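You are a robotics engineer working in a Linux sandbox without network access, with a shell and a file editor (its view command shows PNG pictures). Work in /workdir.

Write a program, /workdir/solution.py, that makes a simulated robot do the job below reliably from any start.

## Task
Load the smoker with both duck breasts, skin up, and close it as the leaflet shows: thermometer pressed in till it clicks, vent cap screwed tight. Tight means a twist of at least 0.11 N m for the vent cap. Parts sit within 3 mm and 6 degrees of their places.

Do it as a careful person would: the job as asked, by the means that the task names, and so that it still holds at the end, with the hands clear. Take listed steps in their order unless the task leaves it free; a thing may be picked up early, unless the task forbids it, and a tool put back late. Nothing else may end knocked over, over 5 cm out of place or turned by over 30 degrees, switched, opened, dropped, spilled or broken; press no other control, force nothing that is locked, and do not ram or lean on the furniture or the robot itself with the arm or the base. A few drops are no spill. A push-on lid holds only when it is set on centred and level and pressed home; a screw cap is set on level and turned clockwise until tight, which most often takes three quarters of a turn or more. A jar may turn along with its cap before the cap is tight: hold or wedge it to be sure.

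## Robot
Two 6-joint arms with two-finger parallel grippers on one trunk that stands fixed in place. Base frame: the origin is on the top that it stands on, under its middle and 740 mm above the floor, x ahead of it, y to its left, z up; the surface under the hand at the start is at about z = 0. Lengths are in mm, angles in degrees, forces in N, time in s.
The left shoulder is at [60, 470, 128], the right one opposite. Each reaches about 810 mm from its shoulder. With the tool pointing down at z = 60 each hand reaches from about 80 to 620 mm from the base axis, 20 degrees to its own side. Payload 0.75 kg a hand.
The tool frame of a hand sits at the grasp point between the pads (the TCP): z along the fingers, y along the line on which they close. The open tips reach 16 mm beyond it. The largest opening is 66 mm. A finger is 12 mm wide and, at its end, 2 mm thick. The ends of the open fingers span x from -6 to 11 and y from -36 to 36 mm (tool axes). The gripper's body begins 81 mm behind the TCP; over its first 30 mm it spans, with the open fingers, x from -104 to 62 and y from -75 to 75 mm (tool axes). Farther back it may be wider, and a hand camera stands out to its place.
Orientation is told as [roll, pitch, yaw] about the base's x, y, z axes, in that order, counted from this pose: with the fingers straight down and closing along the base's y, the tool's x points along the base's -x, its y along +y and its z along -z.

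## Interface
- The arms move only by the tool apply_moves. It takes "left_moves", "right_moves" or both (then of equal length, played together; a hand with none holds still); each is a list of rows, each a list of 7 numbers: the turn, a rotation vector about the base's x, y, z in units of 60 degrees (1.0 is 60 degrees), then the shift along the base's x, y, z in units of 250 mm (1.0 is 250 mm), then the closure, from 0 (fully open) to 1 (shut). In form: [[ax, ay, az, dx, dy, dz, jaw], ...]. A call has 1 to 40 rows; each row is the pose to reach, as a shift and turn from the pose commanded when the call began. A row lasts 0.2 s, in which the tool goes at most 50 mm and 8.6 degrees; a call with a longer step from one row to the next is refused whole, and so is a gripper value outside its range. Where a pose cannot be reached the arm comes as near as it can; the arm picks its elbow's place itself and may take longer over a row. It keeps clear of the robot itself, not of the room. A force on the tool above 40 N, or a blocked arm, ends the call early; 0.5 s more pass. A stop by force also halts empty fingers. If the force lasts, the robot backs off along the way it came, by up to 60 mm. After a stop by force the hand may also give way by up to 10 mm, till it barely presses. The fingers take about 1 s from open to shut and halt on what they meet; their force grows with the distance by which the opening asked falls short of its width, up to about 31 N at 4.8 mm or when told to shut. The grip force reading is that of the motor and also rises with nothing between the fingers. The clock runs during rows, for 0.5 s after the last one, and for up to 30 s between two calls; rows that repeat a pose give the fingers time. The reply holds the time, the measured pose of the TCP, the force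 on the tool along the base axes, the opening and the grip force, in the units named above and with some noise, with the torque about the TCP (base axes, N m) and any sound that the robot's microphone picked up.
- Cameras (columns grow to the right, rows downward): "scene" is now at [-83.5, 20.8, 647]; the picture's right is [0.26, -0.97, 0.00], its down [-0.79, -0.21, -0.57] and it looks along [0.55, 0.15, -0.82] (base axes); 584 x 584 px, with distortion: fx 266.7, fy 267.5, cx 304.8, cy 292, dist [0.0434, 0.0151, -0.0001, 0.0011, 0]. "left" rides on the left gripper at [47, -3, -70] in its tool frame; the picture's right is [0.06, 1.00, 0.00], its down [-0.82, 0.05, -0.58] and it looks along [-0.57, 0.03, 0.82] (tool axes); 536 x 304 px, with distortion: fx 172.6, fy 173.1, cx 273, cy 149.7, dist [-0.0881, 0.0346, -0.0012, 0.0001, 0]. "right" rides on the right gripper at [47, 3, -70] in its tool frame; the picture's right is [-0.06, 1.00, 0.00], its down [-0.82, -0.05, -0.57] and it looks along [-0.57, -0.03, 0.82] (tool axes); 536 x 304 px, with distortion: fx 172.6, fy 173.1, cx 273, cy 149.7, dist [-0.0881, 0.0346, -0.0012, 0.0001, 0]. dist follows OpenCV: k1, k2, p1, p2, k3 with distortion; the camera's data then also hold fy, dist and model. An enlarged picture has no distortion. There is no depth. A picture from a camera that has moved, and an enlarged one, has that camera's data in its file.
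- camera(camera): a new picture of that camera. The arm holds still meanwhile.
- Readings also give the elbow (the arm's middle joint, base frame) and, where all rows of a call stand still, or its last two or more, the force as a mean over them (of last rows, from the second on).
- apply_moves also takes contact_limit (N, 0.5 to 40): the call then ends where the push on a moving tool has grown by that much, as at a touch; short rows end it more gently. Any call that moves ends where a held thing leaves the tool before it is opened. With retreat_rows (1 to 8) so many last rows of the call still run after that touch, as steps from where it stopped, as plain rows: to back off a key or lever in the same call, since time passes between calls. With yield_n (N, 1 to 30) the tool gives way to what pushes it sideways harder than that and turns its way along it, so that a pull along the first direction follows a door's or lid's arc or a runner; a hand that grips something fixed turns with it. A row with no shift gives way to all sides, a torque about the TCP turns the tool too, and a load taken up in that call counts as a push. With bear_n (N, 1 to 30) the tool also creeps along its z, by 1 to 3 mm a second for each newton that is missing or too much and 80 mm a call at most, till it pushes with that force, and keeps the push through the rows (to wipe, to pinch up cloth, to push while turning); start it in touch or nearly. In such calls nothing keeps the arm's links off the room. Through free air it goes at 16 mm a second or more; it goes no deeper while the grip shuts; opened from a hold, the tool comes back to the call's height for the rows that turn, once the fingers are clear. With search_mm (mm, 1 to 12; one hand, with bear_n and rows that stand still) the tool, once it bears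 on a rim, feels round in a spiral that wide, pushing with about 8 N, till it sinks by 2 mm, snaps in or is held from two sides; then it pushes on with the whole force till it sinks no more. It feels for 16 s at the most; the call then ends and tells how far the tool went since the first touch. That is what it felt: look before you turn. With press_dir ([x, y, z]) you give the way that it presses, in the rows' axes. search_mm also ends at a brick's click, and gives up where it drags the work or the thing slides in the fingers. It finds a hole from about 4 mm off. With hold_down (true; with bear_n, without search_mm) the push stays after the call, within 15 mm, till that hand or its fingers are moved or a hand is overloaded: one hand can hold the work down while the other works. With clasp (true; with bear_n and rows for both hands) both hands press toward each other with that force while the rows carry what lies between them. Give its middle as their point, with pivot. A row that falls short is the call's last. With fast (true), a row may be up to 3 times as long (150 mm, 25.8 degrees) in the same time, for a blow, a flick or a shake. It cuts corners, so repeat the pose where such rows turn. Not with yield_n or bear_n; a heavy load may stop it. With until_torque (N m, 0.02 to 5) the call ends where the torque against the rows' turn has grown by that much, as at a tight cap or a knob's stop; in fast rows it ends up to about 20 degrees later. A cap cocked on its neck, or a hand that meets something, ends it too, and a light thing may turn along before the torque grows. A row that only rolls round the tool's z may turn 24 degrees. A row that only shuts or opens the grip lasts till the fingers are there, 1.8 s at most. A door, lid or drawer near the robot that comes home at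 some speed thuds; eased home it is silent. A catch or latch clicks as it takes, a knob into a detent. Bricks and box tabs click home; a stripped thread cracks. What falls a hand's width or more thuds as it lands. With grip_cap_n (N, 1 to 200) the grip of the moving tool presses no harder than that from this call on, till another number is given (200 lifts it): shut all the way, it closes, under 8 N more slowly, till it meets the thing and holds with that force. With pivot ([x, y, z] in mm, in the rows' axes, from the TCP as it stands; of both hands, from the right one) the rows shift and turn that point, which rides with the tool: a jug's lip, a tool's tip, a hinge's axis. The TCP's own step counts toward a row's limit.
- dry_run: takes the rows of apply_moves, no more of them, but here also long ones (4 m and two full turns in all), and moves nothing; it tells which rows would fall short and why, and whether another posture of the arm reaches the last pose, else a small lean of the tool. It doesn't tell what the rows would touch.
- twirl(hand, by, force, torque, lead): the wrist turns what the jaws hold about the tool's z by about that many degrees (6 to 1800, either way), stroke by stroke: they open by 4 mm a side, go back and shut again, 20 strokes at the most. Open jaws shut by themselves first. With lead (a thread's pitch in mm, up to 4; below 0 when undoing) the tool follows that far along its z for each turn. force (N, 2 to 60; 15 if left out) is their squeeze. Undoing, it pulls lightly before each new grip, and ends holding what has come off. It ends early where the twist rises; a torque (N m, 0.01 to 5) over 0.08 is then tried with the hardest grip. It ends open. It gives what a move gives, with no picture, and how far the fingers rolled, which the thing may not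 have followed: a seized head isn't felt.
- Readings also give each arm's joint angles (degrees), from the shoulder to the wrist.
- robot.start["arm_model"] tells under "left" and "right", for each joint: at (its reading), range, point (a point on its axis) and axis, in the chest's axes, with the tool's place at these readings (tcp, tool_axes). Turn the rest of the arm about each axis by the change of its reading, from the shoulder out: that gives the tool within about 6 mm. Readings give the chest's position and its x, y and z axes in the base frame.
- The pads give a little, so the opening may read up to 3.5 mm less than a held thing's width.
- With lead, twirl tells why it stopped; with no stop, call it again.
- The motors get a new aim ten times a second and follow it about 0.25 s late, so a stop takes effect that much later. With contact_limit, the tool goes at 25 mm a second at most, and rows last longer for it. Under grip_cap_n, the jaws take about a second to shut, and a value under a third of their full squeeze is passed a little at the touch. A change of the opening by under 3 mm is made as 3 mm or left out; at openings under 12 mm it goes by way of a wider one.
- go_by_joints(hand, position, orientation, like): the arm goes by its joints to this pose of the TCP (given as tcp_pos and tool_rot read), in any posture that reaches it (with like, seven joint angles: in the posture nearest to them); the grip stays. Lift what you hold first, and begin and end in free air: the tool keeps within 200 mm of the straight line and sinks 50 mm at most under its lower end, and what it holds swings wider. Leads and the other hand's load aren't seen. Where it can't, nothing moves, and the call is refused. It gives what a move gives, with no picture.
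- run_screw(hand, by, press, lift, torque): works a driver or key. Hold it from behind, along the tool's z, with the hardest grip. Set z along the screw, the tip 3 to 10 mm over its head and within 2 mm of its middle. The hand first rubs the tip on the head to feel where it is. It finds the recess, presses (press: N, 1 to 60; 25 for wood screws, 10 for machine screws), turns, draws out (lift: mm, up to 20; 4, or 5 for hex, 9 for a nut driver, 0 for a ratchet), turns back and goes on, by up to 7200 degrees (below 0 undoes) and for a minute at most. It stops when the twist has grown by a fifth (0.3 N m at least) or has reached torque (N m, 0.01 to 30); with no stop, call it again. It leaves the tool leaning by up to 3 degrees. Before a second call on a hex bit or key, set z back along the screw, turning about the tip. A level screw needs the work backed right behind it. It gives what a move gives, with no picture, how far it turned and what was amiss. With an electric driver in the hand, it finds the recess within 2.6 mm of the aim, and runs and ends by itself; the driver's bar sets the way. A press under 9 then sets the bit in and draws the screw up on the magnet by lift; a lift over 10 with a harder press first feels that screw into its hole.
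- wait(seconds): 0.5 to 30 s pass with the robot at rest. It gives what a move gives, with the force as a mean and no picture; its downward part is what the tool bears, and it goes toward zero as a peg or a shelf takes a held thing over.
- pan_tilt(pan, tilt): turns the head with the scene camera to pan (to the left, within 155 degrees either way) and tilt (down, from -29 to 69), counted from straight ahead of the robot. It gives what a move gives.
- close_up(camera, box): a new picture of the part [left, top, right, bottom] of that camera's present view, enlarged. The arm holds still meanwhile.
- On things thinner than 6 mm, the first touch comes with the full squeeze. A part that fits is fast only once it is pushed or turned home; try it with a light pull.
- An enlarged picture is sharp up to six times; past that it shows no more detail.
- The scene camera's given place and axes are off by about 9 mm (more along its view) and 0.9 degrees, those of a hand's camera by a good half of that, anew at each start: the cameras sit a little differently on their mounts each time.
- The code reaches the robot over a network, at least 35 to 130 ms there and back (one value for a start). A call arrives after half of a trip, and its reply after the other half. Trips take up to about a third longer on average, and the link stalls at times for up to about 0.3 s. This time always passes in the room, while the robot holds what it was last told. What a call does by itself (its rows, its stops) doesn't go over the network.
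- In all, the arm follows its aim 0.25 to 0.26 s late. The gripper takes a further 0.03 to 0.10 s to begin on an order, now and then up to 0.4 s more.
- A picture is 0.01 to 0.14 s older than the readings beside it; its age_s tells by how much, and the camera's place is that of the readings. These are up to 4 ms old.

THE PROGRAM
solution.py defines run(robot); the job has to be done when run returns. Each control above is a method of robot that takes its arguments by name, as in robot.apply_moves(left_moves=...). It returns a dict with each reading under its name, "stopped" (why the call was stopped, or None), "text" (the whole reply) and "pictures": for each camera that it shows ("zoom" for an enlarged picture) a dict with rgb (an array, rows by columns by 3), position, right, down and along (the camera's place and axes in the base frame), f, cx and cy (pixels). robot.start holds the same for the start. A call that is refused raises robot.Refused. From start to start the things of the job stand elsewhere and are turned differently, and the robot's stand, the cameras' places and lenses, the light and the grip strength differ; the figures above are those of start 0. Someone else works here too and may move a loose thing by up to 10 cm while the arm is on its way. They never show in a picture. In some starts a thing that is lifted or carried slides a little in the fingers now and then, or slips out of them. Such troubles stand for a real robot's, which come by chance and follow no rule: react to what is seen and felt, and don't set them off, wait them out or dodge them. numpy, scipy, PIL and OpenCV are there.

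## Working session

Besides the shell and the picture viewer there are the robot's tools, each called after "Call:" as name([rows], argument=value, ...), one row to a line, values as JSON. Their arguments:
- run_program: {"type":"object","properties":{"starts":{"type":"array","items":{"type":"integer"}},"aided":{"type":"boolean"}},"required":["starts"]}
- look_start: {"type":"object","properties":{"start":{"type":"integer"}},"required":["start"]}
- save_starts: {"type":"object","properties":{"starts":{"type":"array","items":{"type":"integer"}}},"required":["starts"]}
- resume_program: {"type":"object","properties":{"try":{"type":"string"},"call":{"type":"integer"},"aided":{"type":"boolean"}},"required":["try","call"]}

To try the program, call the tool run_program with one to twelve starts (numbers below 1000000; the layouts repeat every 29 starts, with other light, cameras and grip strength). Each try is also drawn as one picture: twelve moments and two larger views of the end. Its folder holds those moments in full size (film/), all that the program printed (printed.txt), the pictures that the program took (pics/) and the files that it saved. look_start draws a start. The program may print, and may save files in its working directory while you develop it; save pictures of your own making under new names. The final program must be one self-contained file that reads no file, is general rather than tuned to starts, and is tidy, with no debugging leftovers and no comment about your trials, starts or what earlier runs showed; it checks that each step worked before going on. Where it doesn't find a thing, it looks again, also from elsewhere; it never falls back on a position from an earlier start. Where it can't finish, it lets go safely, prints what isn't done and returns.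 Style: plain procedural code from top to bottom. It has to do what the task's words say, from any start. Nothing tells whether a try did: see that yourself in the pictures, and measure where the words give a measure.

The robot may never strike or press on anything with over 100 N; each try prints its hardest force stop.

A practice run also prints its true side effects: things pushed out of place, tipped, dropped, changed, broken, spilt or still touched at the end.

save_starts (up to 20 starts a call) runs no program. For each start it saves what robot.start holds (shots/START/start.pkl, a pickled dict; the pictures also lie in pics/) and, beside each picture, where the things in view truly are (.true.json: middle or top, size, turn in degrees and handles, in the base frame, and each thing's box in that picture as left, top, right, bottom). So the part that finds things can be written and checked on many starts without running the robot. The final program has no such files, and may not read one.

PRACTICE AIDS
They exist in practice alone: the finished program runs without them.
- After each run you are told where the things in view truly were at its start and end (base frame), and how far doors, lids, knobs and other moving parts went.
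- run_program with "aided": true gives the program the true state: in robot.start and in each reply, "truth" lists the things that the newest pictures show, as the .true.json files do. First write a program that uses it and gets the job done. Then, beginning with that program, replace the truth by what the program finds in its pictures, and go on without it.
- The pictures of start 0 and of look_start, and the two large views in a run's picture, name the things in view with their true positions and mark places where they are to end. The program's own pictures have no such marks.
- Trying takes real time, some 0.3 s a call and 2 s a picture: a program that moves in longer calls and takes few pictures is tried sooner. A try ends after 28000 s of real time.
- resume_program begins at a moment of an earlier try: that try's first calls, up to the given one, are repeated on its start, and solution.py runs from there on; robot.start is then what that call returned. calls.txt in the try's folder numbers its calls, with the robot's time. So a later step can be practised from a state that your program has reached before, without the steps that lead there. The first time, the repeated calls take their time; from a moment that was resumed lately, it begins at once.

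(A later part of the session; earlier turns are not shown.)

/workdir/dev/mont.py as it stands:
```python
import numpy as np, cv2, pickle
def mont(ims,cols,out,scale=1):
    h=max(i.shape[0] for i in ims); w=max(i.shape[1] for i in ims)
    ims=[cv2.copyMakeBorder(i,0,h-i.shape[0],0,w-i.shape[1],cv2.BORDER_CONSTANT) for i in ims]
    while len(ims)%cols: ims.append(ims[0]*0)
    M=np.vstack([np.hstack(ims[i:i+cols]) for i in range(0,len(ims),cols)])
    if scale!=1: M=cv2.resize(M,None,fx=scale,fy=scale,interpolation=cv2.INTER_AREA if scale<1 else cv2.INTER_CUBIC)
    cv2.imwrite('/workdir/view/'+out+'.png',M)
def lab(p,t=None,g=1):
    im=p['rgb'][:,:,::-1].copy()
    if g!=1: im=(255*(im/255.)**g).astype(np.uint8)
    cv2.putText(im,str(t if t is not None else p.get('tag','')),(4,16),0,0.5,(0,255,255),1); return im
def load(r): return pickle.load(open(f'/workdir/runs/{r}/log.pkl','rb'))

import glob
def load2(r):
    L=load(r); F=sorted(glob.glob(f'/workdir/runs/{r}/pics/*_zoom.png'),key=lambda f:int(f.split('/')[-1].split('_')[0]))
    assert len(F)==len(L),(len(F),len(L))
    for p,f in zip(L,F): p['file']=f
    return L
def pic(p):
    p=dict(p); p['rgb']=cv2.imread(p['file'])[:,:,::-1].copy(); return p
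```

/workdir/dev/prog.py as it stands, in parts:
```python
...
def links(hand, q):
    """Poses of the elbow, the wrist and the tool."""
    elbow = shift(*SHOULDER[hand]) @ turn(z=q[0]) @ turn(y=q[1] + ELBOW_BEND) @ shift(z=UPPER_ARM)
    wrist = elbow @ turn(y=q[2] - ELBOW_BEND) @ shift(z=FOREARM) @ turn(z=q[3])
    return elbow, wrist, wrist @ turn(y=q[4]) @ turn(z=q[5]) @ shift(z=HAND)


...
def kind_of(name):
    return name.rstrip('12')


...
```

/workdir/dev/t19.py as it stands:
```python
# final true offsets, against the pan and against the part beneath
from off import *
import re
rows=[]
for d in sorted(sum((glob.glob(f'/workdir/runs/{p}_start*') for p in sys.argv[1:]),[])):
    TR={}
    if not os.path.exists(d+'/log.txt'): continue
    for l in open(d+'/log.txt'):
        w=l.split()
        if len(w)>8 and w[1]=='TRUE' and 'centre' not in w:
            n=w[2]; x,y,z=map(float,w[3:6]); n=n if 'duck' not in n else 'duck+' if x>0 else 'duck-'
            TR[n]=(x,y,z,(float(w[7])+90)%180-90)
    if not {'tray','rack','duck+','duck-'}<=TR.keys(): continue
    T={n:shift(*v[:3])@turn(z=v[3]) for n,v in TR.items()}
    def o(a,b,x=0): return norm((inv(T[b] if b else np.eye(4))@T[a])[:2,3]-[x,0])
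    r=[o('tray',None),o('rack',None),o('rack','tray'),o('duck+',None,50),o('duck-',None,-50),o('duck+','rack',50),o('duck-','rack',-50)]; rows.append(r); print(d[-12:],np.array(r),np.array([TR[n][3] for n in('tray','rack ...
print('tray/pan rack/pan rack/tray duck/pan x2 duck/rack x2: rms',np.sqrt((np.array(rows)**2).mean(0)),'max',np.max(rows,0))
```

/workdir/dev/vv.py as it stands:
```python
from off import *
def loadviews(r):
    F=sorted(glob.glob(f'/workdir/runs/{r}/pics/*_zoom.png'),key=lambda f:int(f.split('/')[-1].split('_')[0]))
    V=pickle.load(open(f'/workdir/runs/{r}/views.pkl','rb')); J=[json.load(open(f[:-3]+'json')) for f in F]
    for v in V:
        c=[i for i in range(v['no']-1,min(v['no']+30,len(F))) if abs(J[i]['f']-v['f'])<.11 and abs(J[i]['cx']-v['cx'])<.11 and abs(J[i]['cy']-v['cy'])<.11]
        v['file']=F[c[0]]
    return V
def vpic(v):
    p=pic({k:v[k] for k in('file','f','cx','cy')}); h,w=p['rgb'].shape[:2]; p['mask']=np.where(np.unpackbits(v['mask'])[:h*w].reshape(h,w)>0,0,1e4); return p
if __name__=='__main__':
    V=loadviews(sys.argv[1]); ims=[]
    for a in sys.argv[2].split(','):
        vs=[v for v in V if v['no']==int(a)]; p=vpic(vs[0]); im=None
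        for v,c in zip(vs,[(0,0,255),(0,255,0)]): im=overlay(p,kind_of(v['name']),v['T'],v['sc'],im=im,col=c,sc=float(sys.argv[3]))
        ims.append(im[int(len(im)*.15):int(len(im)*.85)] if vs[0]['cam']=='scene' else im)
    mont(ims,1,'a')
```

Call:
run_program(starts=[378,380,381,384,385,389,391,395,397,398,400,403], aided=true)

```text
start 378: the program ran to its end; ended at 827 s after 963 calls; force stops 0; side effects: none; picture: runs/030_start378/film.png
truly, at the start (base frame, mm): smoker pan middle [324.0, 10.0, 47.0], turned 161.0 degrees; steel cup middle [270.0, 220.0, 17.0], turned 68.0 degrees; oak chip puck middle [444.0, 218.0, 19.0], turned 156.0 degrees; drip tray middle [277.0, 409.0, 20.0], turned -87.0 degrees; wire rack middle [441.0, 419.0, 37.0], turned -87.0 degrees; duck breast middle [239.0, -270.0, 22.0], turned -91.0 degrees; duck breast middle [270.0, -363.0, 22.0], turned -90.0 degrees; smoker lid middle [430.0, -290.0, 29.0], turned -87.0 degrees; dial thermometer middle [257.0, -439.0, 35.0], turned -87.0 degrees; vent cap middle [217.0, -205.0, 18.0], turned 34.0 degrees; duck board middle [361.0, -314.0, 22.0], turned -87.0 degrees; rack board middle [357.0, 369.0, 5.0], turned -87.0 degrees; smoker leaflet middle [641.0, 5.0, 133.0], turned -91.0 degrees
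truly, at the end (base frame, mm): smoker pan middle [325.0, 10.0, 47.0], turned 161.0 degrees; steel cup middle [325.0, 10.0, 12.0], turned 47.0 degrees; oak chip puck middle [324.0, 9.0, 19.0], turned 123.0 degrees; drip tray middle [325.0, 9.0, 41.0], turned 161.0 degrees; wire rack middle [326.0, 9.0, 62.0], turned 161.0 degrees; smoker lid middle [325.0, 9.0, 107.0], turned -19.0 degrees; dial thermometer middle [418.0, -23.0, 97.0], turned -61.0 degrees; vent cap middle [242.0, 38.0, 107.0], turned 51.0 degrees; blue tea towel middle [324.0, -589.0, 27.0], its own corners [[218.0, -519.0, 1.0], [353.0, -593.0, 1.0], [464.0, -575.0, 4.0], [230.0, -560.0, 38.0]], 15% lying open; rack board middle [357.0, 369.0, 5.0], turned -87.0 degrees; duck board middle [361.0, -314.0, 22.0], turned -87.0 degrees
The smoker is loaded and closed.

start 380: the program ran to its end; ended at 794 s after 934 calls; force stops 0; side effects: none; picture: runs/030_start380/film.png
truly, at the start (base frame, mm): smoker pan middle [348.0, 236.0, 47.0], turned -160.0 degrees; steel cup middle [263.0, 435.0, 17.0], turned -90.0 degrees; oak chip puck middle [458.0, 437.0, 19.0], turned -20.0 degrees; drip tray middle [242.0, 627.0, 20.0], turned -11.0 degrees; wire rack middle [460.0, 610.0, 37.0], turned -90.0 degrees; duck breast middle [309.0, -28.0, 22.0], turned -171.0 degrees; duck breast middle [280.0, -155.0, 22.0], turned -93.0 degrees; smoker lid middle [443.0, -90.0, 29.0], turned -90.0 degrees; dial thermometer middle [263.0, -230.0, 35.0], turned -90.0 degrees; vent cap middle [182.0, -33.0, 9.0], turned 52.0 degrees; blue tea towel middle [324.0, -389.0, 27.0], its own corners [[218.0, -320.0, 1.0], [353.0, -393.0, 1.0], [464.0, -375.0, 4.0], [229.0, -360.0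, 38.0]], 15% lying open; duck board middle [373.0, -110.0, 22.0], turned -90.0 degrees; rack board middle [373.0, 565.0, 5.0], turned -90.0 degrees
truly, at the end (base frame, mm): smoker pan middle [348.0, 237.0, 47.0], turned -161.0 degrees; steel cup middle [349.0, 237.0, 12.0], turned -116.0 degrees; oak chip puck middle [350.0, 238.0, 19.0], turned -59.0 degrees; drip tray middle [350.0, 237.0, 41.0], turned -160.0 degrees; wire rack middle [348.0, 237.0, 62.0], turned -161.0 degrees; duck breast middle [394.0, 254.0, 75.0], turned -160.0 degrees; duck breast middle [300.0, 221.0, 75.0], turned -161.0 degrees; smoker lid middle [348.0, 238.0, 107.0], turned 19.0 degrees; dial thermometer middle [441.0, 270.0, 97.0], turned -70.0 degrees; vent cap middle [265.0, 209.0, 107.0], turned 73.0 degrees; blue tea towel middle [324.0, -389.0, 27.0], its own corners [[218.0, -320.0, 1.0], [353.0, -393.0, 1.0], [464.0, -375.0, 4.0], [229.0, -360.0, 38.0]], 15% lying open; rack board middle [373.0, 565.0, 5.0], turned -90.0 degrees
The smoker is loaded and closed.

start 381: the program ran to its end; ended at 759 s after 855 calls; force stops 0; side effects: none; picture: runs/030_start381/film.png
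truly, at the start (base frame, mm): smoker pan middle [333.0, 65.0, 47.0], turned -155.0 degrees; steel cup middle [294.0, 300.0, 17.0], turned -89.0 degrees; oak chip puck middle [431.0, 294.0, 19.0], turned -98.0 degrees; drip tray middle [296.0, 476.0, 20.0], turned -93.0 degrees; wire rack middle [460.0, 460.0, 37.0], turned -90.0 degrees; duck breast middle [199.0, -296.0, 19.0], turned -73.0 degrees; duck breast middle [315.0, -337.0, 22.0], turned 6.0 degrees; smoker lid middle [443.0, -249.0, 29.0], turned -89.0 degrees; dial thermometer middle [233.0, -377.0, 22.0], turned -16.0 degrees; vent cap middle [260.0, -122.0, 18.0], turned -74.0 degrees; duck board middle [374.0, -270.0, 22.0], turned -89.0 degrees; smoker leaflet middle [646.0, 106.0, 133.0], turned -90.0 degrees; rack board middle [373.0, 415.0, 5.0], turned -90.0 degrees
truly, at the end (base frame, mm): smoker pan middle [333.0, 65.0, 47.0], turned -155.0 degrees; steel cup middle [334.0, 66.0, 12.0], turned -112.0 degrees; drip tray middle [334.0, 64.0, 41.0], turned -155.0 degrees; wire rack middle [332.0, 65.0, 62.0], turned -156.0 degrees; duck breast middle [378.0, 87.0, 75.0], turned -155.0 degrees; duck breast middle [288.0, 44.0, 75.0], turned 25.0 degrees; smoker lid middle [333.0, 64.0, 107.0], turned 25.0 degrees; dial thermometer middle [421.0, 106.0, 97.0], turned -68.0 degrees; vent cap middle [253.0, 26.0, 107.0], turned -2.0 degrees; blue tea towel middle [324.0, -539.0, 27.0], its own corners [[218.0, -469.0, 1.0], [353.0, -543.0, 1.0], [464.0, -525.0, 4.0], [230.0, -510.0, 38.0]], 15% lying open; rack board middle [373.0, 415.0, 5.0], turned -90.0 degrees; duck board middle [374.0, -270.0, 22.0], turned -89.0 degrees
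The smoker is loaded and closed.

start 384: the program ran to its end; ended at 778 s after 780 calls; force stops 0; side effects: none; picture: runs/030_start384/film.png
truly, at the start (base frame, mm): smoker pan middle [352.0, 121.0, 47.0], turned -156.0 degrees; steel cup middle [227.0, 335.0, 17.0], turned 62.0 degrees; oak chip puck middle [414.0, 305.0, 19.0], turned -158.0 degrees; drip tray middle [295.0, 510.0, 20.0], turned -90.0 degrees; wire rack middle [460.0, 510.0, 37.0], turned -90.0 degrees; duck breast middle [146.0, -105.0, 13.0], turned -169.0 degrees; duck breast middle [133.0, -290.0, 13.0], turned -24.0 degrees; smoker lid middle [523.0, -221.0, 29.0], turned 8.0 degrees; dial thermometer middle [349.0, -216.0, 22.0], turned -44.0 degrees; vent cap middle [325.0, -151.0, 18.0], turned -158.0 degrees; duck board middle [373.0, -210.0, 22.0], turned -90.0 degrees; rack board middle [373.0, 465.0, 5.0], turned -90.0 degrees; smoker leaflet middle [648.0, 131.0, 133.0], turned -90.0 degrees
truly, at the end (base frame, mm): smoker pan middle [352.0, 122.0, 47.0], turned -156.0 degrees; steel cup middle [352.0, 122.0, 12.0], turned 56.0 degrees; oak chip puck middle [351.0, 121.0, 19.0], turned -175.0 degrees; drip tray middle [352.0, 122.0, 41.0], turned -156.0 degrees; wire rack middle [353.0, 122.0, 62.0], turned -156.0 degrees; smoker lid middle [353.0, 122.0, 107.0], turned 24.0 degrees; dial thermometer middle [442.0, 161.0, 97.0], turned 144.0 degrees; vent cap middle [272.0, 86.0, 107.0], turned 169.0 degrees; blue tea towel middle [324.0, -489.0, 27.0], its own corners [[218.0, -420.0, 1.0], [353.0, -493.0, 1.0], [464.0, -475.0, 4.0], [229.0, -460.0, 38.0]], 15% lying open; rack board middle [373.0, 465.0, 5.0], turned -90.0 degrees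; duck board middle [373.0, -210.0, 22.0], turned -90.0 degrees
The smoker is loaded and closed.

start 385: the program ran to its end; ended at 828 s after 864 calls; force stops 0; side effects: none; picture: runs/030_start385/film.png
truly, at the start (base frame, mm): smoker pan middle [313.0, 39.0, 47.0], turned 23.0 degrees; steel cup middle [263.0, 235.0, 17.0], turned -90.0 degrees; oak chip puck middle [341.0, 227.0, 19.0], turned -65.0 degrees; drip tray middle [295.0, 410.0, 20.0], turned -90.0 degrees; wire rack middle [460.0, 410.0, 37.0], turned -90.0 degrees; duck breast middle [256.0, -272.0, 22.0], turned -84.0 degrees; duck breast middle [258.0, -362.0, 22.0], turned -92.0 degrees; smoker lid middle [420.0, -294.0, 29.0], turned -89.0 degrees; dial thermometer middle [242.0, -437.0, 35.0], turned -89.0 degrees; vent cap middle [297.0, -182.0, 18.0], turned 67.0 degrees; duck board middle [350.0, -315.0, 22.0], turned -89.0 degrees; smoker leaflet middle [643.0, 17.0, 133.0], turned -90.0 degrees; rack board middle [373.0, 365.0, 5.0], turned -90.0 degrees
truly, at the end (base frame, mm): smoker pan middle [313.0, 39.0, 47.0], turned 23.0 degrees; steel cup middle [312.0, 39.0, 12.0], turned -95.0 degrees; oak chip puck middle [313.0, 38.0, 19.0], turned -68.0 degrees; drip tray middle [314.0, 40.0, 41.0], turned -157.0 degrees; wire rack middle [313.0, 39.0, 62.0], turned -157.0 degrees; duck breast middle [268.0, 19.0, 75.0], turned 24.0 degrees; smoker lid middle [314.0, 39.0, 107.0], turned 23.0 degrees; dial thermometer middle [404.0, 77.0, 97.0], turned 39.0 degrees; vent cap middle [233.0, 5.0, 107.0], turned 86.0 degrees; blue tea towel middle [324.0, -589.0, 27.0], its own corners [[218.0, -520.0, 1.0], [353.0, -593.0, 1.0], [464.0, -575.0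, 4.0], [229.0, -560.0, 38.0]], 15% lying open; rack board middle [373.0, 365.0, 5.0], turned -90.0 degrees; duck board middle [350.0, -315.0, 22.0], turned -89.0 degrees
The smoker is loaded and closed.

start 389: the program ran to its end; ended at 664 s after 729 calls; force stops 0; side effects: none; picture: runs/030_start389/film.png
truly, at the start (base frame, mm): smoker pan middle [351.0, 14.0, 47.0], turned -19.0 degrees; steel cup middle [236.0, 225.0, 17.0], turned -103.0 degrees; oak chip puck middle [404.0, 232.0, 19.0], turned -96.0 degrees; drip tray middle [288.0, 395.0, 20.0], turned -89.0 degrees; wire rack middle [453.0, 399.0, 37.0], turned -89.0 degrees; duck breast middle [280.0, -265.0, 22.0], turned -85.0 degrees; duck breast middle [280.0, -355.0, 22.0], turned -93.0 degrees; smoker lid middle [443.0, -290.0, 29.0], turned -90.0 degrees; dial thermometer middle [263.0, -430.0, 35.0], turned -90.0 degrees; vent cap middle [125.0, -333.0, 9.0], turned -83.0 degrees; duck board middle [373.0, -310.0, 22.0], turned -90.0 degrees; rack board middle [367.0, 352.0, 5.0], turned -89.0 degrees; smoker leaflet middle [643.0, 20.0, 133.0], turned -90.0 degrees
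truly, at the end (base frame, mm): smoker pan middle [351.0, 14.0, 47.0], turned -19.0 degrees; steel cup middle [350.0, 13.0, 12.0], turned -105.0 degrees; oak chip puck middle [349.0, 13.0, 19.0], turned -129.0 degrees; drip tray middle [351.0, 13.0, 41.0], turned 161.0 degrees; wire rack middle [350.0, 14.0, 62.0], turned 161.0 degrees; duck breast middle [302.0, 30.0, 75.0], turned -18.0 degrees; duck breast middle [397.0, -2.0, 75.0], turned -18.0 degrees; smoker lid middle [350.0, 14.0, 107.0], turned -19.0 degrees; dial thermometer middle [443.0, -17.0, 97.0], turned -110.0 degrees; vent cap middle [267.0, 42.0, 107.0], turned 137.0 degrees; blue tea towel middle [324.0, -589.0, 27.0], its own corners [[218.0, -520.0, 1.0], [353.0, -593.0, 1.0], [464.0, -575.0, 4.0], [229.0, -560.0, 38.0]], 15% lying open; rack board middle [367.0, 352.0, 5.0], turned -89.0 degrees; duck board middle [373.0, -310.0, 22.0], turned -90.0 degrees
The smoker is loaded and closed.

start 391: the program ran to its end; ended at 1031 s after 1029 calls; force stops 0; side effects: none; picture: runs/030_start391/film.png
truly, at the start (base frame, mm): smoker pan middle [353.0, 0.0, 47.0], turned 25.0 degrees; steel cup middle [218.0, 225.0, 17.0], turned -167.0 degrees; oak chip puck middle [348.0, 196.0, 16.0], turned -125.0 degrees; drip tray middle [288.0, 414.0, 20.0], turned -90.0 degrees; wire rack middle [453.0, 415.0, 37.0], turned -90.0 degrees; duck breast middle [266.0, -215.0, 22.0], turned 122.0 degrees; duck breast middle [280.0, -355.0, 22.0], turned -93.0 degrees; smoker lid middle [443.0, -290.0, 29.0], turned -90.0 degrees; dial thermometer middle [280.0, -434.0, 34.0], turned -152.0 degrees; vent cap middle [86.0, -263.0, 9.0], turned -15.0 degrees; duck board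 middle [373.0, -310.0, 22.0], turned -90.0 degrees; smoker leaflet middle [644.0, 31.0, 133.0], turned -90.0 degrees; rack board middle [366.0, 370.0, 5.0], turned -90.0 degrees
truly, at the end (base frame, mm): smoker pan middle [352.0, 0.0, 47.0], turned 25.0 degrees; steel cup middle [353.0, 1.0, 12.0], turned -173.0 degrees; oak chip puck middle [352.0, 0.0, 19.0], turned -129.0 degrees; drip tray middle [353.0, -1.0, 41.0], turned -155.0 degrees; wire rack middle [353.0, 0.0, 62.0], turned -155.0 degrees; duck breast middle [397.0, 21.0, 75.0], turned -155.0 degrees; duck breast middle [308.0, -21.0, 75.0], turned 26.0 degrees; smoker lid middle [352.0, -1.0, 107.0], turned 25.0 degrees; dial thermometer middle [441.0, 40.0, 97.0], turned -65.0 degrees; vent cap middle [272.0, -39.0, 107.0], turned -34.0 degrees; blue tea towel middle [324.0, -589.0, 27.0], its own corners [[218.0, -520.0, 1.0], [353.0, -593.0, 1.0], [464.0, -575.0, 4.0], [229.0, -560.0, 38.0]], 15% lying open; rack board middle [366.0, 370.0, 5.0], turned -90.0 degrees; duck board middle [373.0, -310.0, 22.0], turned -90.0 degrees
The smoker is loaded and closed.

start 395: the program ran to its end; ended at 891 s after 955 calls; force stops 0; side effects: none; picture: runs/030_start395/film.png
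truly, at the start (base frame, mm): smoker pan middle [357.0, 118.0, 47.0], turned -92.0 degrees; steel cup middle [280.0, 331.0, 17.0], turned -6.0 degrees; oak chip puck middle [397.0, 336.0, 19.0], turned -121.0 degrees; drip tray middle [264.0, 529.0, 20.0], turned 115.0 degrees; wire rack middle [456.0, 528.0, 37.0], turned -88.0 degrees; duck breast middle [280.0, -165.0, 22.0], turned -85.0 degrees; duck breast middle [280.0, -255.0, 22.0], turned -93.0 degrees; smoker lid middle [443.0, -190.0, 29.0], turned -90.0 degrees; dial thermometer middle [283.0, -333.0, 22.0], turned 99.0 degrees; vent cap middle [171.0, -50.0, 9.0], turned -36.0 degrees; duck board middle [373.0, -210.0, 22.0], turned -90.0 degrees; smoker leaflet middle [650.0, 147.0, 133.0], turned -89.0 degrees; rack board middle [370.0, 480.0, 5.0], turned -88.0 degrees
truly, at the end (base frame, mm): smoker pan middle [357.0, 118.0, 47.0], turned -92.0 degrees; steel cup middle [358.0, 119.0, 12.0], turned -25.0 degrees; oak chip puck middle [358.0, 119.0, 19.0], turned -152.0 degrees; drip tray middle [356.0, 118.0, 41.0], turned 88.0 degrees; wire rack middle [357.0, 118.0, 62.0], turned -93.0 degrees; smoker lid middle [356.0, 119.0, 107.0], turned -92.0 degrees; dial thermometer middle [352.0, 21.0, 97.0], turned 96.0 degrees; vent cap middle [359.0, 207.0, 107.0], turned 13.0 degrees; blue tea towel middle [324.0, -489.0, 27.0], its own corners [[218.0, -419.0, 1.0], [353.0, -493.0, 1.0], [464.0, -475.0, 4.0], [230.0, -460.0, 38.0]], 15% lying open; rack board middle [370.0, 480.0, 5.0], turned -88.0 degrees; duck board middle [373.0, -210.0, 22.0], turned -90.0 degrees
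The smoker is loaded and closed.

start 397: the program ran to its end; ended at 722 s after 746 calls; force stops 0; side effects: none; picture: runs/030_start397/film.png
truly, at the start (base frame, mm): smoker pan middle [343.0, 71.0, 47.0], turned -154.0 degrees; steel cup middle [306.0, 273.0, 17.0], turned -25.0 degrees; oak chip puck middle [430.0, 279.0, 19.0], turned 111.0 degrees; drip tray middle [295.0, 460.0, 20.0], turned -90.0 degrees; wire rack middle [460.0, 460.0, 37.0], turned -90.0 degrees; duck breast middle [282.0, -168.0, 22.0], turned 106.0 degrees; duck breast middle [280.0, -305.0, 22.0], turned -93.0 degrees; smoker lid middle [511.0, -297.0, 29.0], turned 91.0 degrees; dial thermometer middle [363.0, -381.0, 22.0], turned -111.0 degrees; vent cap middle [154.0, -135.0, 9.0], turned 96.0 degrees; duck board middle [373.0, -260.0, 22.0], turned -90.0 degrees; rack board middle [373.0, 415.0, 5.0], turned -90.0 degrees; smoker leaflet middle [647.0, 132.0, 133.0], turned -88.0 degrees
truly, at the end (base frame, mm): smoker pan middle [342.0, 72.0, 47.0], turned -155.0 degrees; steel cup middle [342.0, 71.0, 12.0], turned -33.0 degrees; oak chip puck middle [342.0, 71.0, 19.0], turned 89.0 degrees; drip tray middle [342.0, 72.0, 41.0], turned -155.0 degrees; wire rack middle [342.0, 72.0, 62.0], turned -155.0 degrees; duck breast middle [298.0, 51.0, 75.0], turned -154.0 degrees; smoker lid middle [343.0, 72.0, 107.0], turned 25.0 degrees; dial thermometer middle [431.0, 114.0, 97.0], turned -23.0 degrees; vent cap middle [263.0, 34.0, 107.0], turned 89.0 degrees; blue tea towel middle [324.0, -539.0, 27.0], its own corners [[218.0, -470.0, 1.0], [353.0, -543.0, 1.0], [464.0, -525.0, 4.0], [229.0, -510.0, 38.0]], 15% lying open; rack board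 middle [373.0, 415.0, 5.0], turned -90.0 degrees; duck board middle [373.0, -260.0, 22.0], turned -90.0 degrees
The smoker is loaded and closed.

start 398: the program ran to its end; ended at 903 s after 912 calls; force stops 0; side effects: none; picture: runs/030_start398/film.png
truly, at the start (base frame, mm): smoker pan middle [308.0, 120.0, 47.0], turned -90.0 degrees; steel cup middle [448.0, 320.0, 17.0], turned 14.0 degrees; oak chip puck middle [279.0, 306.0, 19.0], turned 97.0 degrees; drip tray middle [295.0, 510.0, 20.0], turned -90.0 degrees; wire rack middle [460.0, 510.0, 37.0], turned -90.0 degrees; duck breast middle [264.0, -167.0, 22.0], turned -86.0 degrees; duck breast middle [263.0, -257.0, 22.0], turned -94.0 degrees; smoker lid middle [495.0, -243.0, 29.0], turned -22.0 degrees; dial thermometer middle [126.0, -311.0, 25.0], turned 37.0 degrees; vent cap middle [215.0, -69.0, 18.0], turned 23.0 degrees; rack board middle [373.0, 465.0, 5.0], turned -90.0 degrees; duck board middle [357.0, -213.0, 22.0], turned -91.0 degrees; smoker leaflet middle [649.0, 123.0, 133.0], turned -90.0 degrees
truly, at the end (base frame, mm): smoker pan middle [308.0, 120.0, 47.0], turned -90.0 degrees; steel cup middle [309.0, 121.0, 12.0], turned -38.0 degrees; drip tray middle [306.0, 119.0, 41.0], turned -90.0 degrees; wire rack middle [308.0, 119.0, 62.0], turned -90.0 degrees; smoker lid middle [309.0, 120.0, 107.0], turned 90.0 degrees; dial thermometer middle [309.0, 218.0, 97.0], turned 39.0 degrees; vent cap middle [308.0, 32.0, 107.0], turned 25.0 degrees; blue tea towel middle [324.0, -489.0, 27.0], its own corners [[218.0, -420.0, 1.0], [353.0, -493.0, 1.0], [464.0, -475.0, 4.0], [229.0, -460.0, 38.0]], 15% lying open; rack board middle [373.0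, 465.0, 5.0], turned -90.0 degrees; duck board middle [357.0, -213.0, 22.0], turned -91.0 degrees
The smoker is loaded and closed.

start 400: the program ran to its end; ended at 755 s after 833 calls; force stops 0; side effects: none; picture: runs/030_start400/film.png
truly, at the start (base frame, mm): smoker pan middle [349.0, 35.0, 47.0], turned 7.0 degrees; steel cup middle [263.0, 285.0, 17.0], turned -90.0 degrees; oak chip puck middle [404.0, 307.0, 19.0], turned -155.0 degrees; drip tray middle [297.0, 469.0, 20.0], turned -92.0 degrees; wire rack middle [460.0, 460.0, 37.0], turned -90.0 degrees; duck breast middle [132.0, -143.0, 13.0], turned 3.0 degrees; duck breast middle [280.0, -305.0, 22.0], turned -93.0 degrees; smoker lid middle [480.0, -295.0, 29.0], turned 70.0 degrees; dial thermometer middle [263.0, -380.0, 35.0], turned -90.0 degrees; vent cap middle [309.0, -129.0, 18.0], turned 155.0 degrees; duck board middle [373.0, -260.0, 22.0], turned -90.0 degrees; rack board middle [373.0, 415.0, 5.0], turned -90.0 degrees; smoker leaflet middle [643.0, 70.0, 133.0], turned -90.0 degrees
truly, at the end (base frame, mm): smoker pan middle [349.0, 36.0, 47.0], turned 7.0 degrees; steel cup middle [349.0, 35.0, 12.0], turned -95.0 degrees; oak chip puck middle [349.0, 35.0, 19.0], turned -178.0 degrees; drip tray middle [350.0, 37.0, 41.0], turned -172.0 degrees; wire rack middle [350.0, 37.0, 62.0], turned -173.0 degrees; duck breast middle [399.0, 44.0, 75.0], turned -172.0 degrees; smoker lid middle [350.0, 35.0, 107.0], turned 7.0 degrees; dial thermometer middle [447.0, 47.0, 97.0], turned 7.0 degrees; vent cap middle [263.0, 24.0, 107.0], turned 159.0 degrees; blue tea towel middle [324.0, -539.0, 27.0], its own corners [[218.0, -469.0, 1.0],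 [353.0, -543.0, 1.0], [464.0, -525.0, 4.0], [230.0, -510.0, 38.0]], 15% lying open; rack board middle [373.0, 415.0, 5.0], turned -90.0 degrees; duck board middle [373.0, -260.0, 22.0], turned -90.0 degrees
The smoker is loaded and closed.

start 403: the program ran to its end; ended at 935 s after 1034 calls; force stops 0; side effects: none; picture: runs/030_start403/film.png
truly, at the start (base frame, mm): smoker pan middle [371.0, 27.0, 47.0], turned -7.0 degrees; steel cup middle [236.0, 219.0, 17.0], turned 19.0 degrees; oak chip puck middle [397.0, 225.0, 19.0], turned 175.0 degrees; drip tray middle [295.0, 410.0, 20.0], turned -90.0 degrees; wire rack middle [460.0, 410.0, 37.0], turned -90.0 degrees; duck breast middle [280.0, -265.0, 22.0], turned -85.0 degrees; duck breast middle [280.0, -355.0, 22.0], turned -93.0 degrees; smoker lid middle [443.0, -290.0, 29.0], turned -90.0 degrees; dial thermometer middle [292.0, -523.0, 27.0], turned 141.0 degrees; vent cap middle [168.0, -205.0, 9.0], turned 105.0 degrees; duck board middle [373.0, -310.0, 22.0], turned -90.0 degrees; smoker leaflet middle [644.0, 57.0, 133.0], turned -90.0 degrees; rack board middle [373.0, 365.0, 5.0], turned -90.0 degrees
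truly, at the end (base frame, mm): smoker pan middle [371.0, 27.0, 47.0], turned -7.0 degrees; steel cup middle [372.0, 28.0, 12.0], turned 24.0 degrees; oak chip puck middle [371.0, 28.0, 19.0], turned 154.0 degrees; drip tray middle [372.0, 26.0, 41.0], turned 173.0 degrees; wire rack middle [372.0, 26.0, 62.0], turned 173.0 degrees; duck breast middle [321.0, 32.0, 75.0], turned -7.0 degrees; smoker lid middle [370.0, 28.0, 107.0], turned -8.0 degrees; dial thermometer middle [468.0, 14.0, 97.0], turned 13.0 degrees; vent cap middle [283.0, 39.0, 107.0], turned 113.0 degrees; blue tea towel middle [323.0, -587.0, 23.0], its own corners [[223.0, -521.0, 1.0], [353.0, -594.0, 1.0], [462.0, -575.0, 3.0], [218.0, -545.0, 18.0]], 15% lying open; rack board middle [373.0, 365.0, 5.0], turned -90.0 degrees; duck board middle [373.0, -310.0, 22.0], turned -90.0 degrees
The smoker is loaded and closed.
```

```bash
cd /workdir/dev; cp -r src src_v7; python lg.py 030 | grep == | cut -c1-420; python t19.py 030; cat ../runs/030_start378/calls.txt | sed -n 300,303p | cut -c1-300; ls ../runs/030_start378 | head -30; df -h /workdir | tail -1
```

```text
== 378 L1 [74 SLIP] [74 take cup left] cu:l0 pu:l8 tr:l0 [250 in_place tray] [250 seated tray left] [250 in_place tray] tr:r8 [298 in_place tray] [298 seated tray right] ra:l8 du1:r8 du2:r8 li:r8 th:r16 ca:r8 END t827 cpu85
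== 380 L3 cu:l0 pu:l0 tr:l0 [201 close_in rack left] [204 take rack left] ra:l0 [250 in_place rack] [250 seated rack left] [250 in_place rack] ra:l0 du1:r32 > du1:l32 du2:l8 li:r8 > li:l0 th:l48 ca:l0 END t794 cpu74
== 381 L4 cu:l0 pu:l0 tr:l0 [207 in_place tray] [207 seated tray left] [207 in_place tray] tr:l0 ra:l0 du1:r16 du2:r40 li:r24 th:r40 ca:r8 END t759 cpu66
== 384 L7 cu:l0 pu:l0 tr:l0 ra:l0 du1:r32 du2:l16 li:r0 > li:l16 th:r24 > th:l32 [466 put thermometer] ca:r16 END t777 cpu80
== 385 L8 cu:l0 pu:l0 tr:l0 [212 in_place tray] [212 seated tray left] [212 in_place tray] tr:l0 ra:l0 du1:r0 du2:r32 li:r16 th:r32 ca:r0 END t827 cpu67
== 389 L12 cu:l8 pu:l8 tr:l8 ra:l10 du1:r8 du2:r16 li:r16 th:r24 ca:r16 END t664 cpu57
== 391 L14 cu:l8 pu:l8 tr:l8 ra:l8 [304 SLIP] [304 take duck1 right] du1:r0 du2:r24 [381 SLIP] [381 travel right false] [381 put duck2] [412 plan duck2 none] [452 plan duck2 none] [476 nudge duck2] du2:r11 > du2:l8 li:r8 th:r32 ca:r0 END t1030 cpu162
== 395 L18 cu:l0 pu:l0 tr:l0 ra:l0 du1:r16 > du1:l0 du2:r16 > du2:l0 [404 in_place duck2] [404 seated duck2 left] [404 in_place duck2] du2:l0 li:r0 > li:l16 [504 STOP the arm was blocked; the commanded pose is n] [504 travel left false] [504 put lid] th:r16 [652 close_in cap left] [655 take cap left] ca:l0 END t891 cpu94
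== 397 L20 cu:l0 pu:l0 tr:l0 ra:l0 du1:r16 du2:r16 > du2:l16 li:r24 th:r48 ca:r8 END t722 cpu64
== 398 L21 cu:l0 pu:l0 tr:l0 ra:l0 [243 in_place rack] [243 seated rack left] [243 in_place rack] ra:l0 du1:r24 du2:r16 > du2:l24 li:r0 > li:l24 th:r164 th:l24 > ca:l8 END t903 cpu89
== 400 L23 cu:l0 pu:l0 tr:l0 ra:l8 du1:r8 du2:r24 [346 in_place duck2] [346 seated duck2 right] [346 in_place duck2] du2:l8 li:r16 th:r32 ca:r8 END t754 cpu62
== 403 L26 [77 take cup left] cu:l8 [157 close_in puck left] [160 take puck left] pu:l8 tr:l8 ra:l8 du1:r8 du2:r24 [438 in_place duck2] [438 seated duck2 right] [438 in_place duck2] du2:l11 li:r16 th:r164 th:l32 > [655 plan cap none] ca:r8 END t935 cpu120
030_start378 [0.9 1.4 1.  1.7 1.4 1.5 1.8] [0. 0. 0. 0.]
030_start380 [2.  0.  2.  1.5 0.8 1.5 0.8] [1. 0. 1. 0.]
030_start381 [1.4 1.  2.2 0.9 0.3 1.7 1.7] [ 0. -1.  0.  0.]
030_start384 [0.  1.  1.  0.4 0.4 0.7 1.4] [0. 0. 1. 0.]
030_start385 [1.4 0.  1.4 1.1 1.1 1.1 1.1] [0. 0. 1. 1.]
030_start389 [0.9 0.9 1.3 1.3 1.7 0.4 0.8] [0. 0. 1. 1.]
030_start391 [1.4 1.  1.  0.3 1.3 1.3 0.3] [0. 0. 0. 1.]
030_start395 [1.  0.  1.  1.3 1.3 2.  0.4] [ 0. -1.  1.  0.]
030_start397 [0.  0.  0.  0.7 1.3 0.7 1.3] [ 0.  0. -1.  1.]
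030_start398 [2.2 1.  2.  1.  0.  1.4 1. ] [0. 0. 0. 0.]
030_start400 [1.4 1.4 0.  1.9 0.6 1.  1. ] [1. 0. 1. 1.]
030_start403 [1.4 1.4 0.  0.6 1.1 1.9 1.3] [0. 0. 0. 0.]
tray/pan rack/pan rack/tray duck/pan x2 duck/rack x2: rms [1.3 1.  1.3 1.2 1.1 1.4 1.2] max [2.2 1.4 2.2 1.9 1.7 2.  1.8]
300 250.8 s close_up
301 250.8 s close_up
302 250.9 s close_up
303 251.0 s close_up
calls.txt
drv.pkl
film
film.png
log.txt
ov
pics
printed.txt
solution.py
state_hunt_cup_left_70.pkl
state_hunt_cup_left_71.pkl
state_hunt_cup_scene_49.pkl
truth_117.json
truth_156.json
truth_175.json
truth_198.json
truth_217.json
truth_248.json
truth_279.json
truth_312.json
truth_346.json
truth_378.json
truth_408.json
truth_416.json
truth_69.json
truth_89.json
views.pkl
/dev/vda        252G   17G   65G  21% /
```

```bash
cd /workdir/dev; cat lg2.py; python lg2.py 030 395 486 520 | cut -c1-230 | head -40; echo; python lg2.py 030 384 450 490 | cut -c1-150 | head -50
```

```text
# python lg2.py RUN START [t0 t1]: medium log of recoveries
import sys,re
t0,t1=(float(x) for x in (sys.argv[3:5] or (0,1e9)))
for l in open(f'/workdir/runs/{sys.argv[1]}_start{sys.argv[2]}/log.txt'):
    m=re.match(r'\[(\d+)\] +(.*)',l)
    if not m or not t0<=int(m.group(1))<=t1: continue
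    w=m.group(2); k=w.split()[0] if w else ''
    if k in('off','jaw','R','LOCATE_PAN','TAKE_STOCK','RECOVER','TRAVEL','INSPECT') or k.startswith('see#'): continue
    if k in('CLOSE_IN','LOCATE','IN_PLACE','CALIBRATE_ARM','CALIBRATE_FINGERS') and 'True' in w or k=='detect' and int(m.group(1))<45: continue
    w=re.sub(r' cpu \d+','',w); w=re.sub(r'(\d)\.\d\b',r'\1',w) if k not in('detect','hunt') else re.sub(r'(\d)\.\d(?= )',r'\1',w)
    w=w.replace('stopped in row','').replace('the commanded pose is now the measured one','').replace('thermometer','th').replace(' believed',' bel').replace('tilt ','t').replace('yaw ','y').replace('centre','c')
    print(m.group(1),w[:105])
501 TAKE lid left True
501 PLAN lid left seat lean 16 0 0 87 180 span 560
504 STOP  5 (left hand): the arm was blocked; 
504 PUT lid False
512 TRUE lid 280 107 183 y-59 t5 c 259 402 203 | bel 282 111 184 t5
512 PLAN lid left seat lean 16 0 0 87 180 span 349

460 TAKE th left True
460 PLAN th left seat lean 32 98 0 -15 30 span 548
466 PUT th False
472 TRUE th 46 307 149 y-60 t1 c 269 421 174 | bel 45 309 148 t2
472 PLAN th left seat lean 30 98 0 -15 -150 span 312
```

```bash
cd /workdir/dev; grep -E "^\[(49[5-9]|50[0-9])\]" ../runs/030_start395/log.txt | cut -c1-260; python - <<'EOF'
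from off import *
D=pickle.load(open('/workdir/runs/030_start395/drv.pkl','rb'))
for x in D:
    c,q,F,M,t=x['left']
    if 497<t<511: print(t,c,q,F,links('left',q)[2][:3,3])
EOF
grep -E "^\[(46[0-7])\]" ../runs/030_start384/log.txt | cut -c1-200; grep -n "^[0-9]* 50[1-5]\." ../runs/030_start395/calls.txt | cut -c1-200
```

```text
[496]   see#312 l lid ok q0.78 n82 m0.4 d 0.5 0.2 0.0 -0.1 -0.0 0.1
[497]   see#313 l lid ok q0.71 n74 m0.6 d 0.4 0.5 -0.0 0.1 0.0 0.0
[497] CLOSE_IN lid left True cpu 57
[499]   jaw l 0 -> 34.7 F33.1 moved -0.3 -1.2 -0.7
[501]   see#314 l lid ok q0.77 n53 m0.4 d -0.2 -0.3 -0.3 -0.2 0.1 -0.0
[501] TAKE lid left True cpu 57
[501] PLAN lid left seat lean 16 0.0 0.0 87.5 180 span 560
[504]   STOP stopped in row 5 (left hand): the arm was blocked; the commanded pose is now the measured one
[504] TRAVEL left False
[504] PUT lid False cpu 58
497.3 [ -80.3   44.6   58.    -5.7   64.1 -151.4] [ -80.1   45.    57.9   -5.8   64.6 -151.4] [0.1, 1.6, 2.7] [ 143.2 -114.9   36.6]
498.9 [ -80.3   44.6   58.    -5.7   64.1 -151.4] [ -80.2   45.1   57.8   -5.7   64.3 -151.4] [0.7, -0.8, 4.9] [ 142.9 -116.1   35.9]
500.9 [ -80.3   39.5   53.7   -5.6   69.  -151.9] [ -80.4   43.5   55.    -5.5   68.6 -152. ] [0.4, 0.4, -12.3] [ 141.6 -115.8   65.4]
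503.8 [-48.7  33.5  56.8  -1.9 104.2   0.8] [ -80.    42.3   53.1   -5.1   77.6 -151. ] [-1.7, 7.1, -3.4] [141.9 -93.6  83.5]
505.8 [ -80.    37.9   47.2   -5.1   83.2 -151.5] [ -80.1   41.4   46.6   -5.    83.2 -151.7] [1.4, -0.2, -10.6] [141.2 -98.1 126.9]
[460]   see#256 l thermometer ok q0.76 n56 m0.4 d -0.1 0.6 -0.0 0.1 0.0 0.1
[460] TAKE thermometer left True cpu 69
[460] PLAN thermometer left seat lean 32 98.5 0.0 -15.5 30 span 548
[466]   see#257 l thermometer FAIL q0.46 n55 m1.0 d -0.6 0.1 -0.7 0.0 0.4 0.0
[466]   see#257 l thermometer FAIL q0.46 n50 m0.8 d -0.5 0.1 2.8 -0.0 -1.5 0.1
[466]   see#257 l lid ok q0.59 n55 m1.1 d -1.6 0.9 -1.1 0.3 0.2 -0.0
[466]   see#258 s thermometer none q0.00 n0 m0.0 d 0.0 0.0 0.0 0.0 0.0 0.0
[466]   see#258 s lid ok q0.71 n217 m0.7 d 0.1 -0.1 -0.3 0.0 0.0 -0.0
[466] PUT thermometer False cpu 69
573:573 501.0 s close_up
574:574 503.8 s apply_moves
575:575 505.8 s apply_moves
```

```bash
cd /workdir/dev; cat > t36.py <<'EOF'
from off import *
import re,collections
for run in sys.argv[1:]:
    Q=collections.defaultdict(list)
    for d in glob.glob(f'/workdir/runs/{run}_*'):
        V=pickle.load(open(d+'/views.pkl','rb')); held={(v['no'],v['name']):v['held'] for v in V}
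        for l in open(d+'/log.txt'):
            m=re.search(r'see#(\d+) (\w) (\w+) (\w+) q(\S+) n(\d+)',l)
            if m and int(m[6])>=30: Q[kind_of(m[3]),'s' if m[2]=='s' else 'h',bool(held.get((int(m[1]),m[3])))].append((float(m[5]),m[4]=='FAIL'))
    print(run,' | '.join(f"{k[0][:3]}/{k[1]}{'H' if k[2] else ''} {np.percentile([q for q,_ in v],5):.2f} {np.median([q for q,_ in v]):.2f} f{sum(f for _,f in v)}/{len(v)}" for k,v in sorted(Q.items())))
EOF
python t36.py 028 030; python lg2.py 030 403 640 680 | cut -c1-150 | head -20; grep -E "^\[(6[0-9][0-9]|7[0-9][0-9])\]" ../runs/030_start384/log.txt | grep -v "see#\|  R \|jaw\| off " | cut -c1-100 | head -20
```

```text
028 cap/h 0.65 0.77 f2/143 | cap/hH 0.69 0.81 f0/60 | cap/s 0.64 0.84 f1/79 | cup/h 0.08 0.70 f24/116 | cup/hH 0.62 0.73 f1/78 | cup/s 0.64 0.72 f0/36 | cup/sH 0.49 0.67 f2/61 | duc/h 0.53 0.62 f1/163 | duc/hH 0.51 0.61 f7/250 | duc/s 0.60 0.68 f0/224 | duc/sH 0.44 0.62 f14/208 | lid/h 0.55 0.71 f0/207 | lid/hH 0.65 0.74 f0/97 | lid/s 0.68 0.75 f0/201 | lid/sH 0.74 0.80 f0/77 | pan/h 0.49 0.62 f31/500 | pan/s 0.58 0.71 f2/935 | puc/h 0.42 0.71 f7/79 | puc/hH 0.53 0.66 f1/90 | puc/s 0.68 0.76 f1/42 | puc/sH 0.45 0.65 f1/14 | rac/h 0.46 0.66 f2/69 | rac/hH 0.52 0.67 f2/102 | rac/s 0.46 0.64 f9/151 | rac/sH 0.53 0.64 f0/85 | the/h 0.06 0.57 f31/129 | the/hH 0.46 0.62 f5/75 | the/s 0.48 0.61 f0/71 | the/sH 0.59 0.65 f0/23 | tra/h 0.49 0.62 f2/88 | tra/hH 0.31 0.53 f26/144 | tra/s 0.56 0.66 f1/128 | tra/sH 0.50 0.64 f5/110
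030 cap/h 0.64 0.78 f2/152 | cap/hH 0.59 0.81 f0/68 | cap/s 0.78 0.88 f0/45 | cup/h 0.62 0.76 f0/69 | cup/hH 0.58 0.71 f1/79 | cup/s 0.66 0.76 f0/26 | cup/sH 0.44 0.65 f9/67 | duc/h 0.55 0.63 f0/141 | duc/hH 0.50 0.63 f9/205 | duc/s 0.59 0.69 f0/168 | duc/sH 0.50 0.64 f1/155 | lid/h 0.58 0.75 f2/213 | lid/hH 0.65 0.75 f1/84 | lid/s 0.67 0.74 f0/199 | lid/sH 0.71 0.80 f0/66 | pan/h 0.50 0.62 f21/428 | pan/s 0.62 0.71 f0/796 | puc/h 0.56 0.69 f2/64 | puc/hH 0.52 0.67 f1/73 | puc/s 0.51 0.71 f1/28 | puc/sH 0.46 0.51 f1/2 | rac/h 0.40 0.65 f6/67 | rac/hH 0.44 0.67 f3/95 | rac/s 0.59 0.68 f0/116 | rac/sH 0.40 0.61 f4/82 | the/h 0.49 0.65 f3/90 | the/hH 0.37 0.62 f18/97 | the/s 0.55 0.66 f0/42 | the/sH 0.59 0.70 f0/19 | tra/h 0.51 0.63 f1/64 | tra/hH 0.46 0.58 f2/106 | tra/s 0.58 0.65 f0/95 | tra/sH 0.56 0.65 f0/89
643 PRESS_THERMOMETER True
643 INSTALL th True
655 detect cap right #369 0.61 162 -210 -0 y0 t1
655 detect cap right #370 0.69 162 -208 -4 y0 t2
655 PLAN cap none
[606] CLOSE_IN cap left True cpu 78
[640] SCREW_STROKE left False cpu 78
[683] SCREW_STROKE left False cpu 79
[728] SCREW_STROKE left False cpu 79
[766] SCREW_STROKE left True cpu 80
[770] TIGHTEN_CAP True cpu 80
[770] INSTALL cap True cpu 80
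[777] TRUE cup -0.0 0.0 4.0 yaw 32 tilt 0 | believed 0.1 -0.8 4.0 tilt 1
[777] TRUE puck -1.3 -0.5 9.5 yaw 161 tilt 0 | believed -1.8 0.7 8.3 tilt 0
[777] TRUE tray -0.0 0.0 30.5 yaw 180 tilt 0 | believed 0.8 -0.2 30.4 tilt 0
[777] TRUE rack 0.9 -0.4 34.0 yaw 180 tilt 0 | believed 1.0 -0.4 34.6 tilt 0
[777] TRUE duck1 50.2 -0.4 62.0 yaw -179 tilt 0 | believed -49.7 -0.2 62.1 tilt 0
[777] TRUE duck2 -50.2 0.4 62.0 yaw 180 tilt 0 | believed 50.7 -0.4 62.4 tilt 0
[777] TRUE lid 0.9 -0.4 87.5 yaw -0 tilt 0 | believed -1.2 -0.4 87.4 tilt 0
[777] TRUE thermometer 98.1 -1.0 72.0 yaw 120 tilt 0 | believed 97.3 -0.4 71.5 tilt 1
[777] TRUE cap -87.7 -0.3 98.5 yaw 145 tilt 0 | believed -88.4 0.5 99.9 tilt 1
[777] END ['cap', 'cup', 'duck1', 'duck2', 'lid', 'puck', 'rack', 'thermometer', 'tray'] cpu 80
```

```bash
cd /workdir/dev; grep -h -c "thermometer FAIL" ../runs/030_*/log.txt | tr '\n' ' '; grep "thermometer FAIL" ../runs/030_*/log.txt | sed 's/.*start//; s/.log.txt//; s/ d .*//' | awk '{print $1,$2,$3,$6,$7}' | uniq | tr '\n' ';'; cat sv.py | head -20
```

```text
0 0 0 18 0 0 1 0 1 1 0 0 384:[466] see#257 l q0.46 n55;384:[466] see#257 l q0.46 n50;384:[482] see#271 l q0.34 n56;384:[482] see#271 l q0.34 n55;384:[484] see#273 l q0.37 n55;384:[484] see#273 l q0.44 n53;384:[486] see#275 l q0.37 n55;384:[486] see#275 l q0.41 n54;384:[492] see#277 l q0.30 n55;384:[492] see#277 l q0.37 n54;384:[499] see#279 l q0.40 n56;384:[499] see#279 l q0.38 n52;384:[501] see#281 l q0.36 n55;384:[501] see#281 l q0.38 n52;384:[503] see#283 l q0.40 n55;384:[503] see#283 l q0.38 n52;384:[508] see#285 l q0.39 n74;391:[736] see#360 r q0.44 n74;397:[460] see#265 r q0.31 n85;398:[617] see#321 l q0.49 n53;# python sv.py scale cols run:no run:no ...
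from vv import *
ims=[]; C={}
for a in sys.argv[3:]:
    r,no=a.split(':'); r=glob.glob(f'../runs/{r[:3]}_start{r[4:]}')[0].split('/')[-1]
    V=C.get(r) or C.setdefault(r,loadviews(r)); vs=[v for v in V if v['no']==int(no)]; p=vpic(vs[0]); im=None; sc=float(sys.argv[1])
    for v,c in zip(vs,[(0,0,255),(0,255,0),(255,0,255)]): im=overlay(p,kind_of(v['name']),v['T'],v['sc'],im=im,col=c,sc=sc)
    if vs[0]['cam']=='scene': im=cv2.resize(im,None,fx=.8,fy=.8,interpolation=cv2.INTER_AREA); im=im[(len(im)-int(380*sc))//2:][:int(380*sc)].copy()
    cv2.putText(im,a+' '+' '.join(f"{v['name']} {v['q']:.2f}" for v in vs),(4,16),0,.5,(0,255,255),1); ims.append(im)
mont(ims,int(sys.argv[2]),'a')
```

```bash
cd /workdir/dev; python sv.py 1 2 030_384:256 030_384:257 030_384:277 030_384:283
```

```text
(no output)
```

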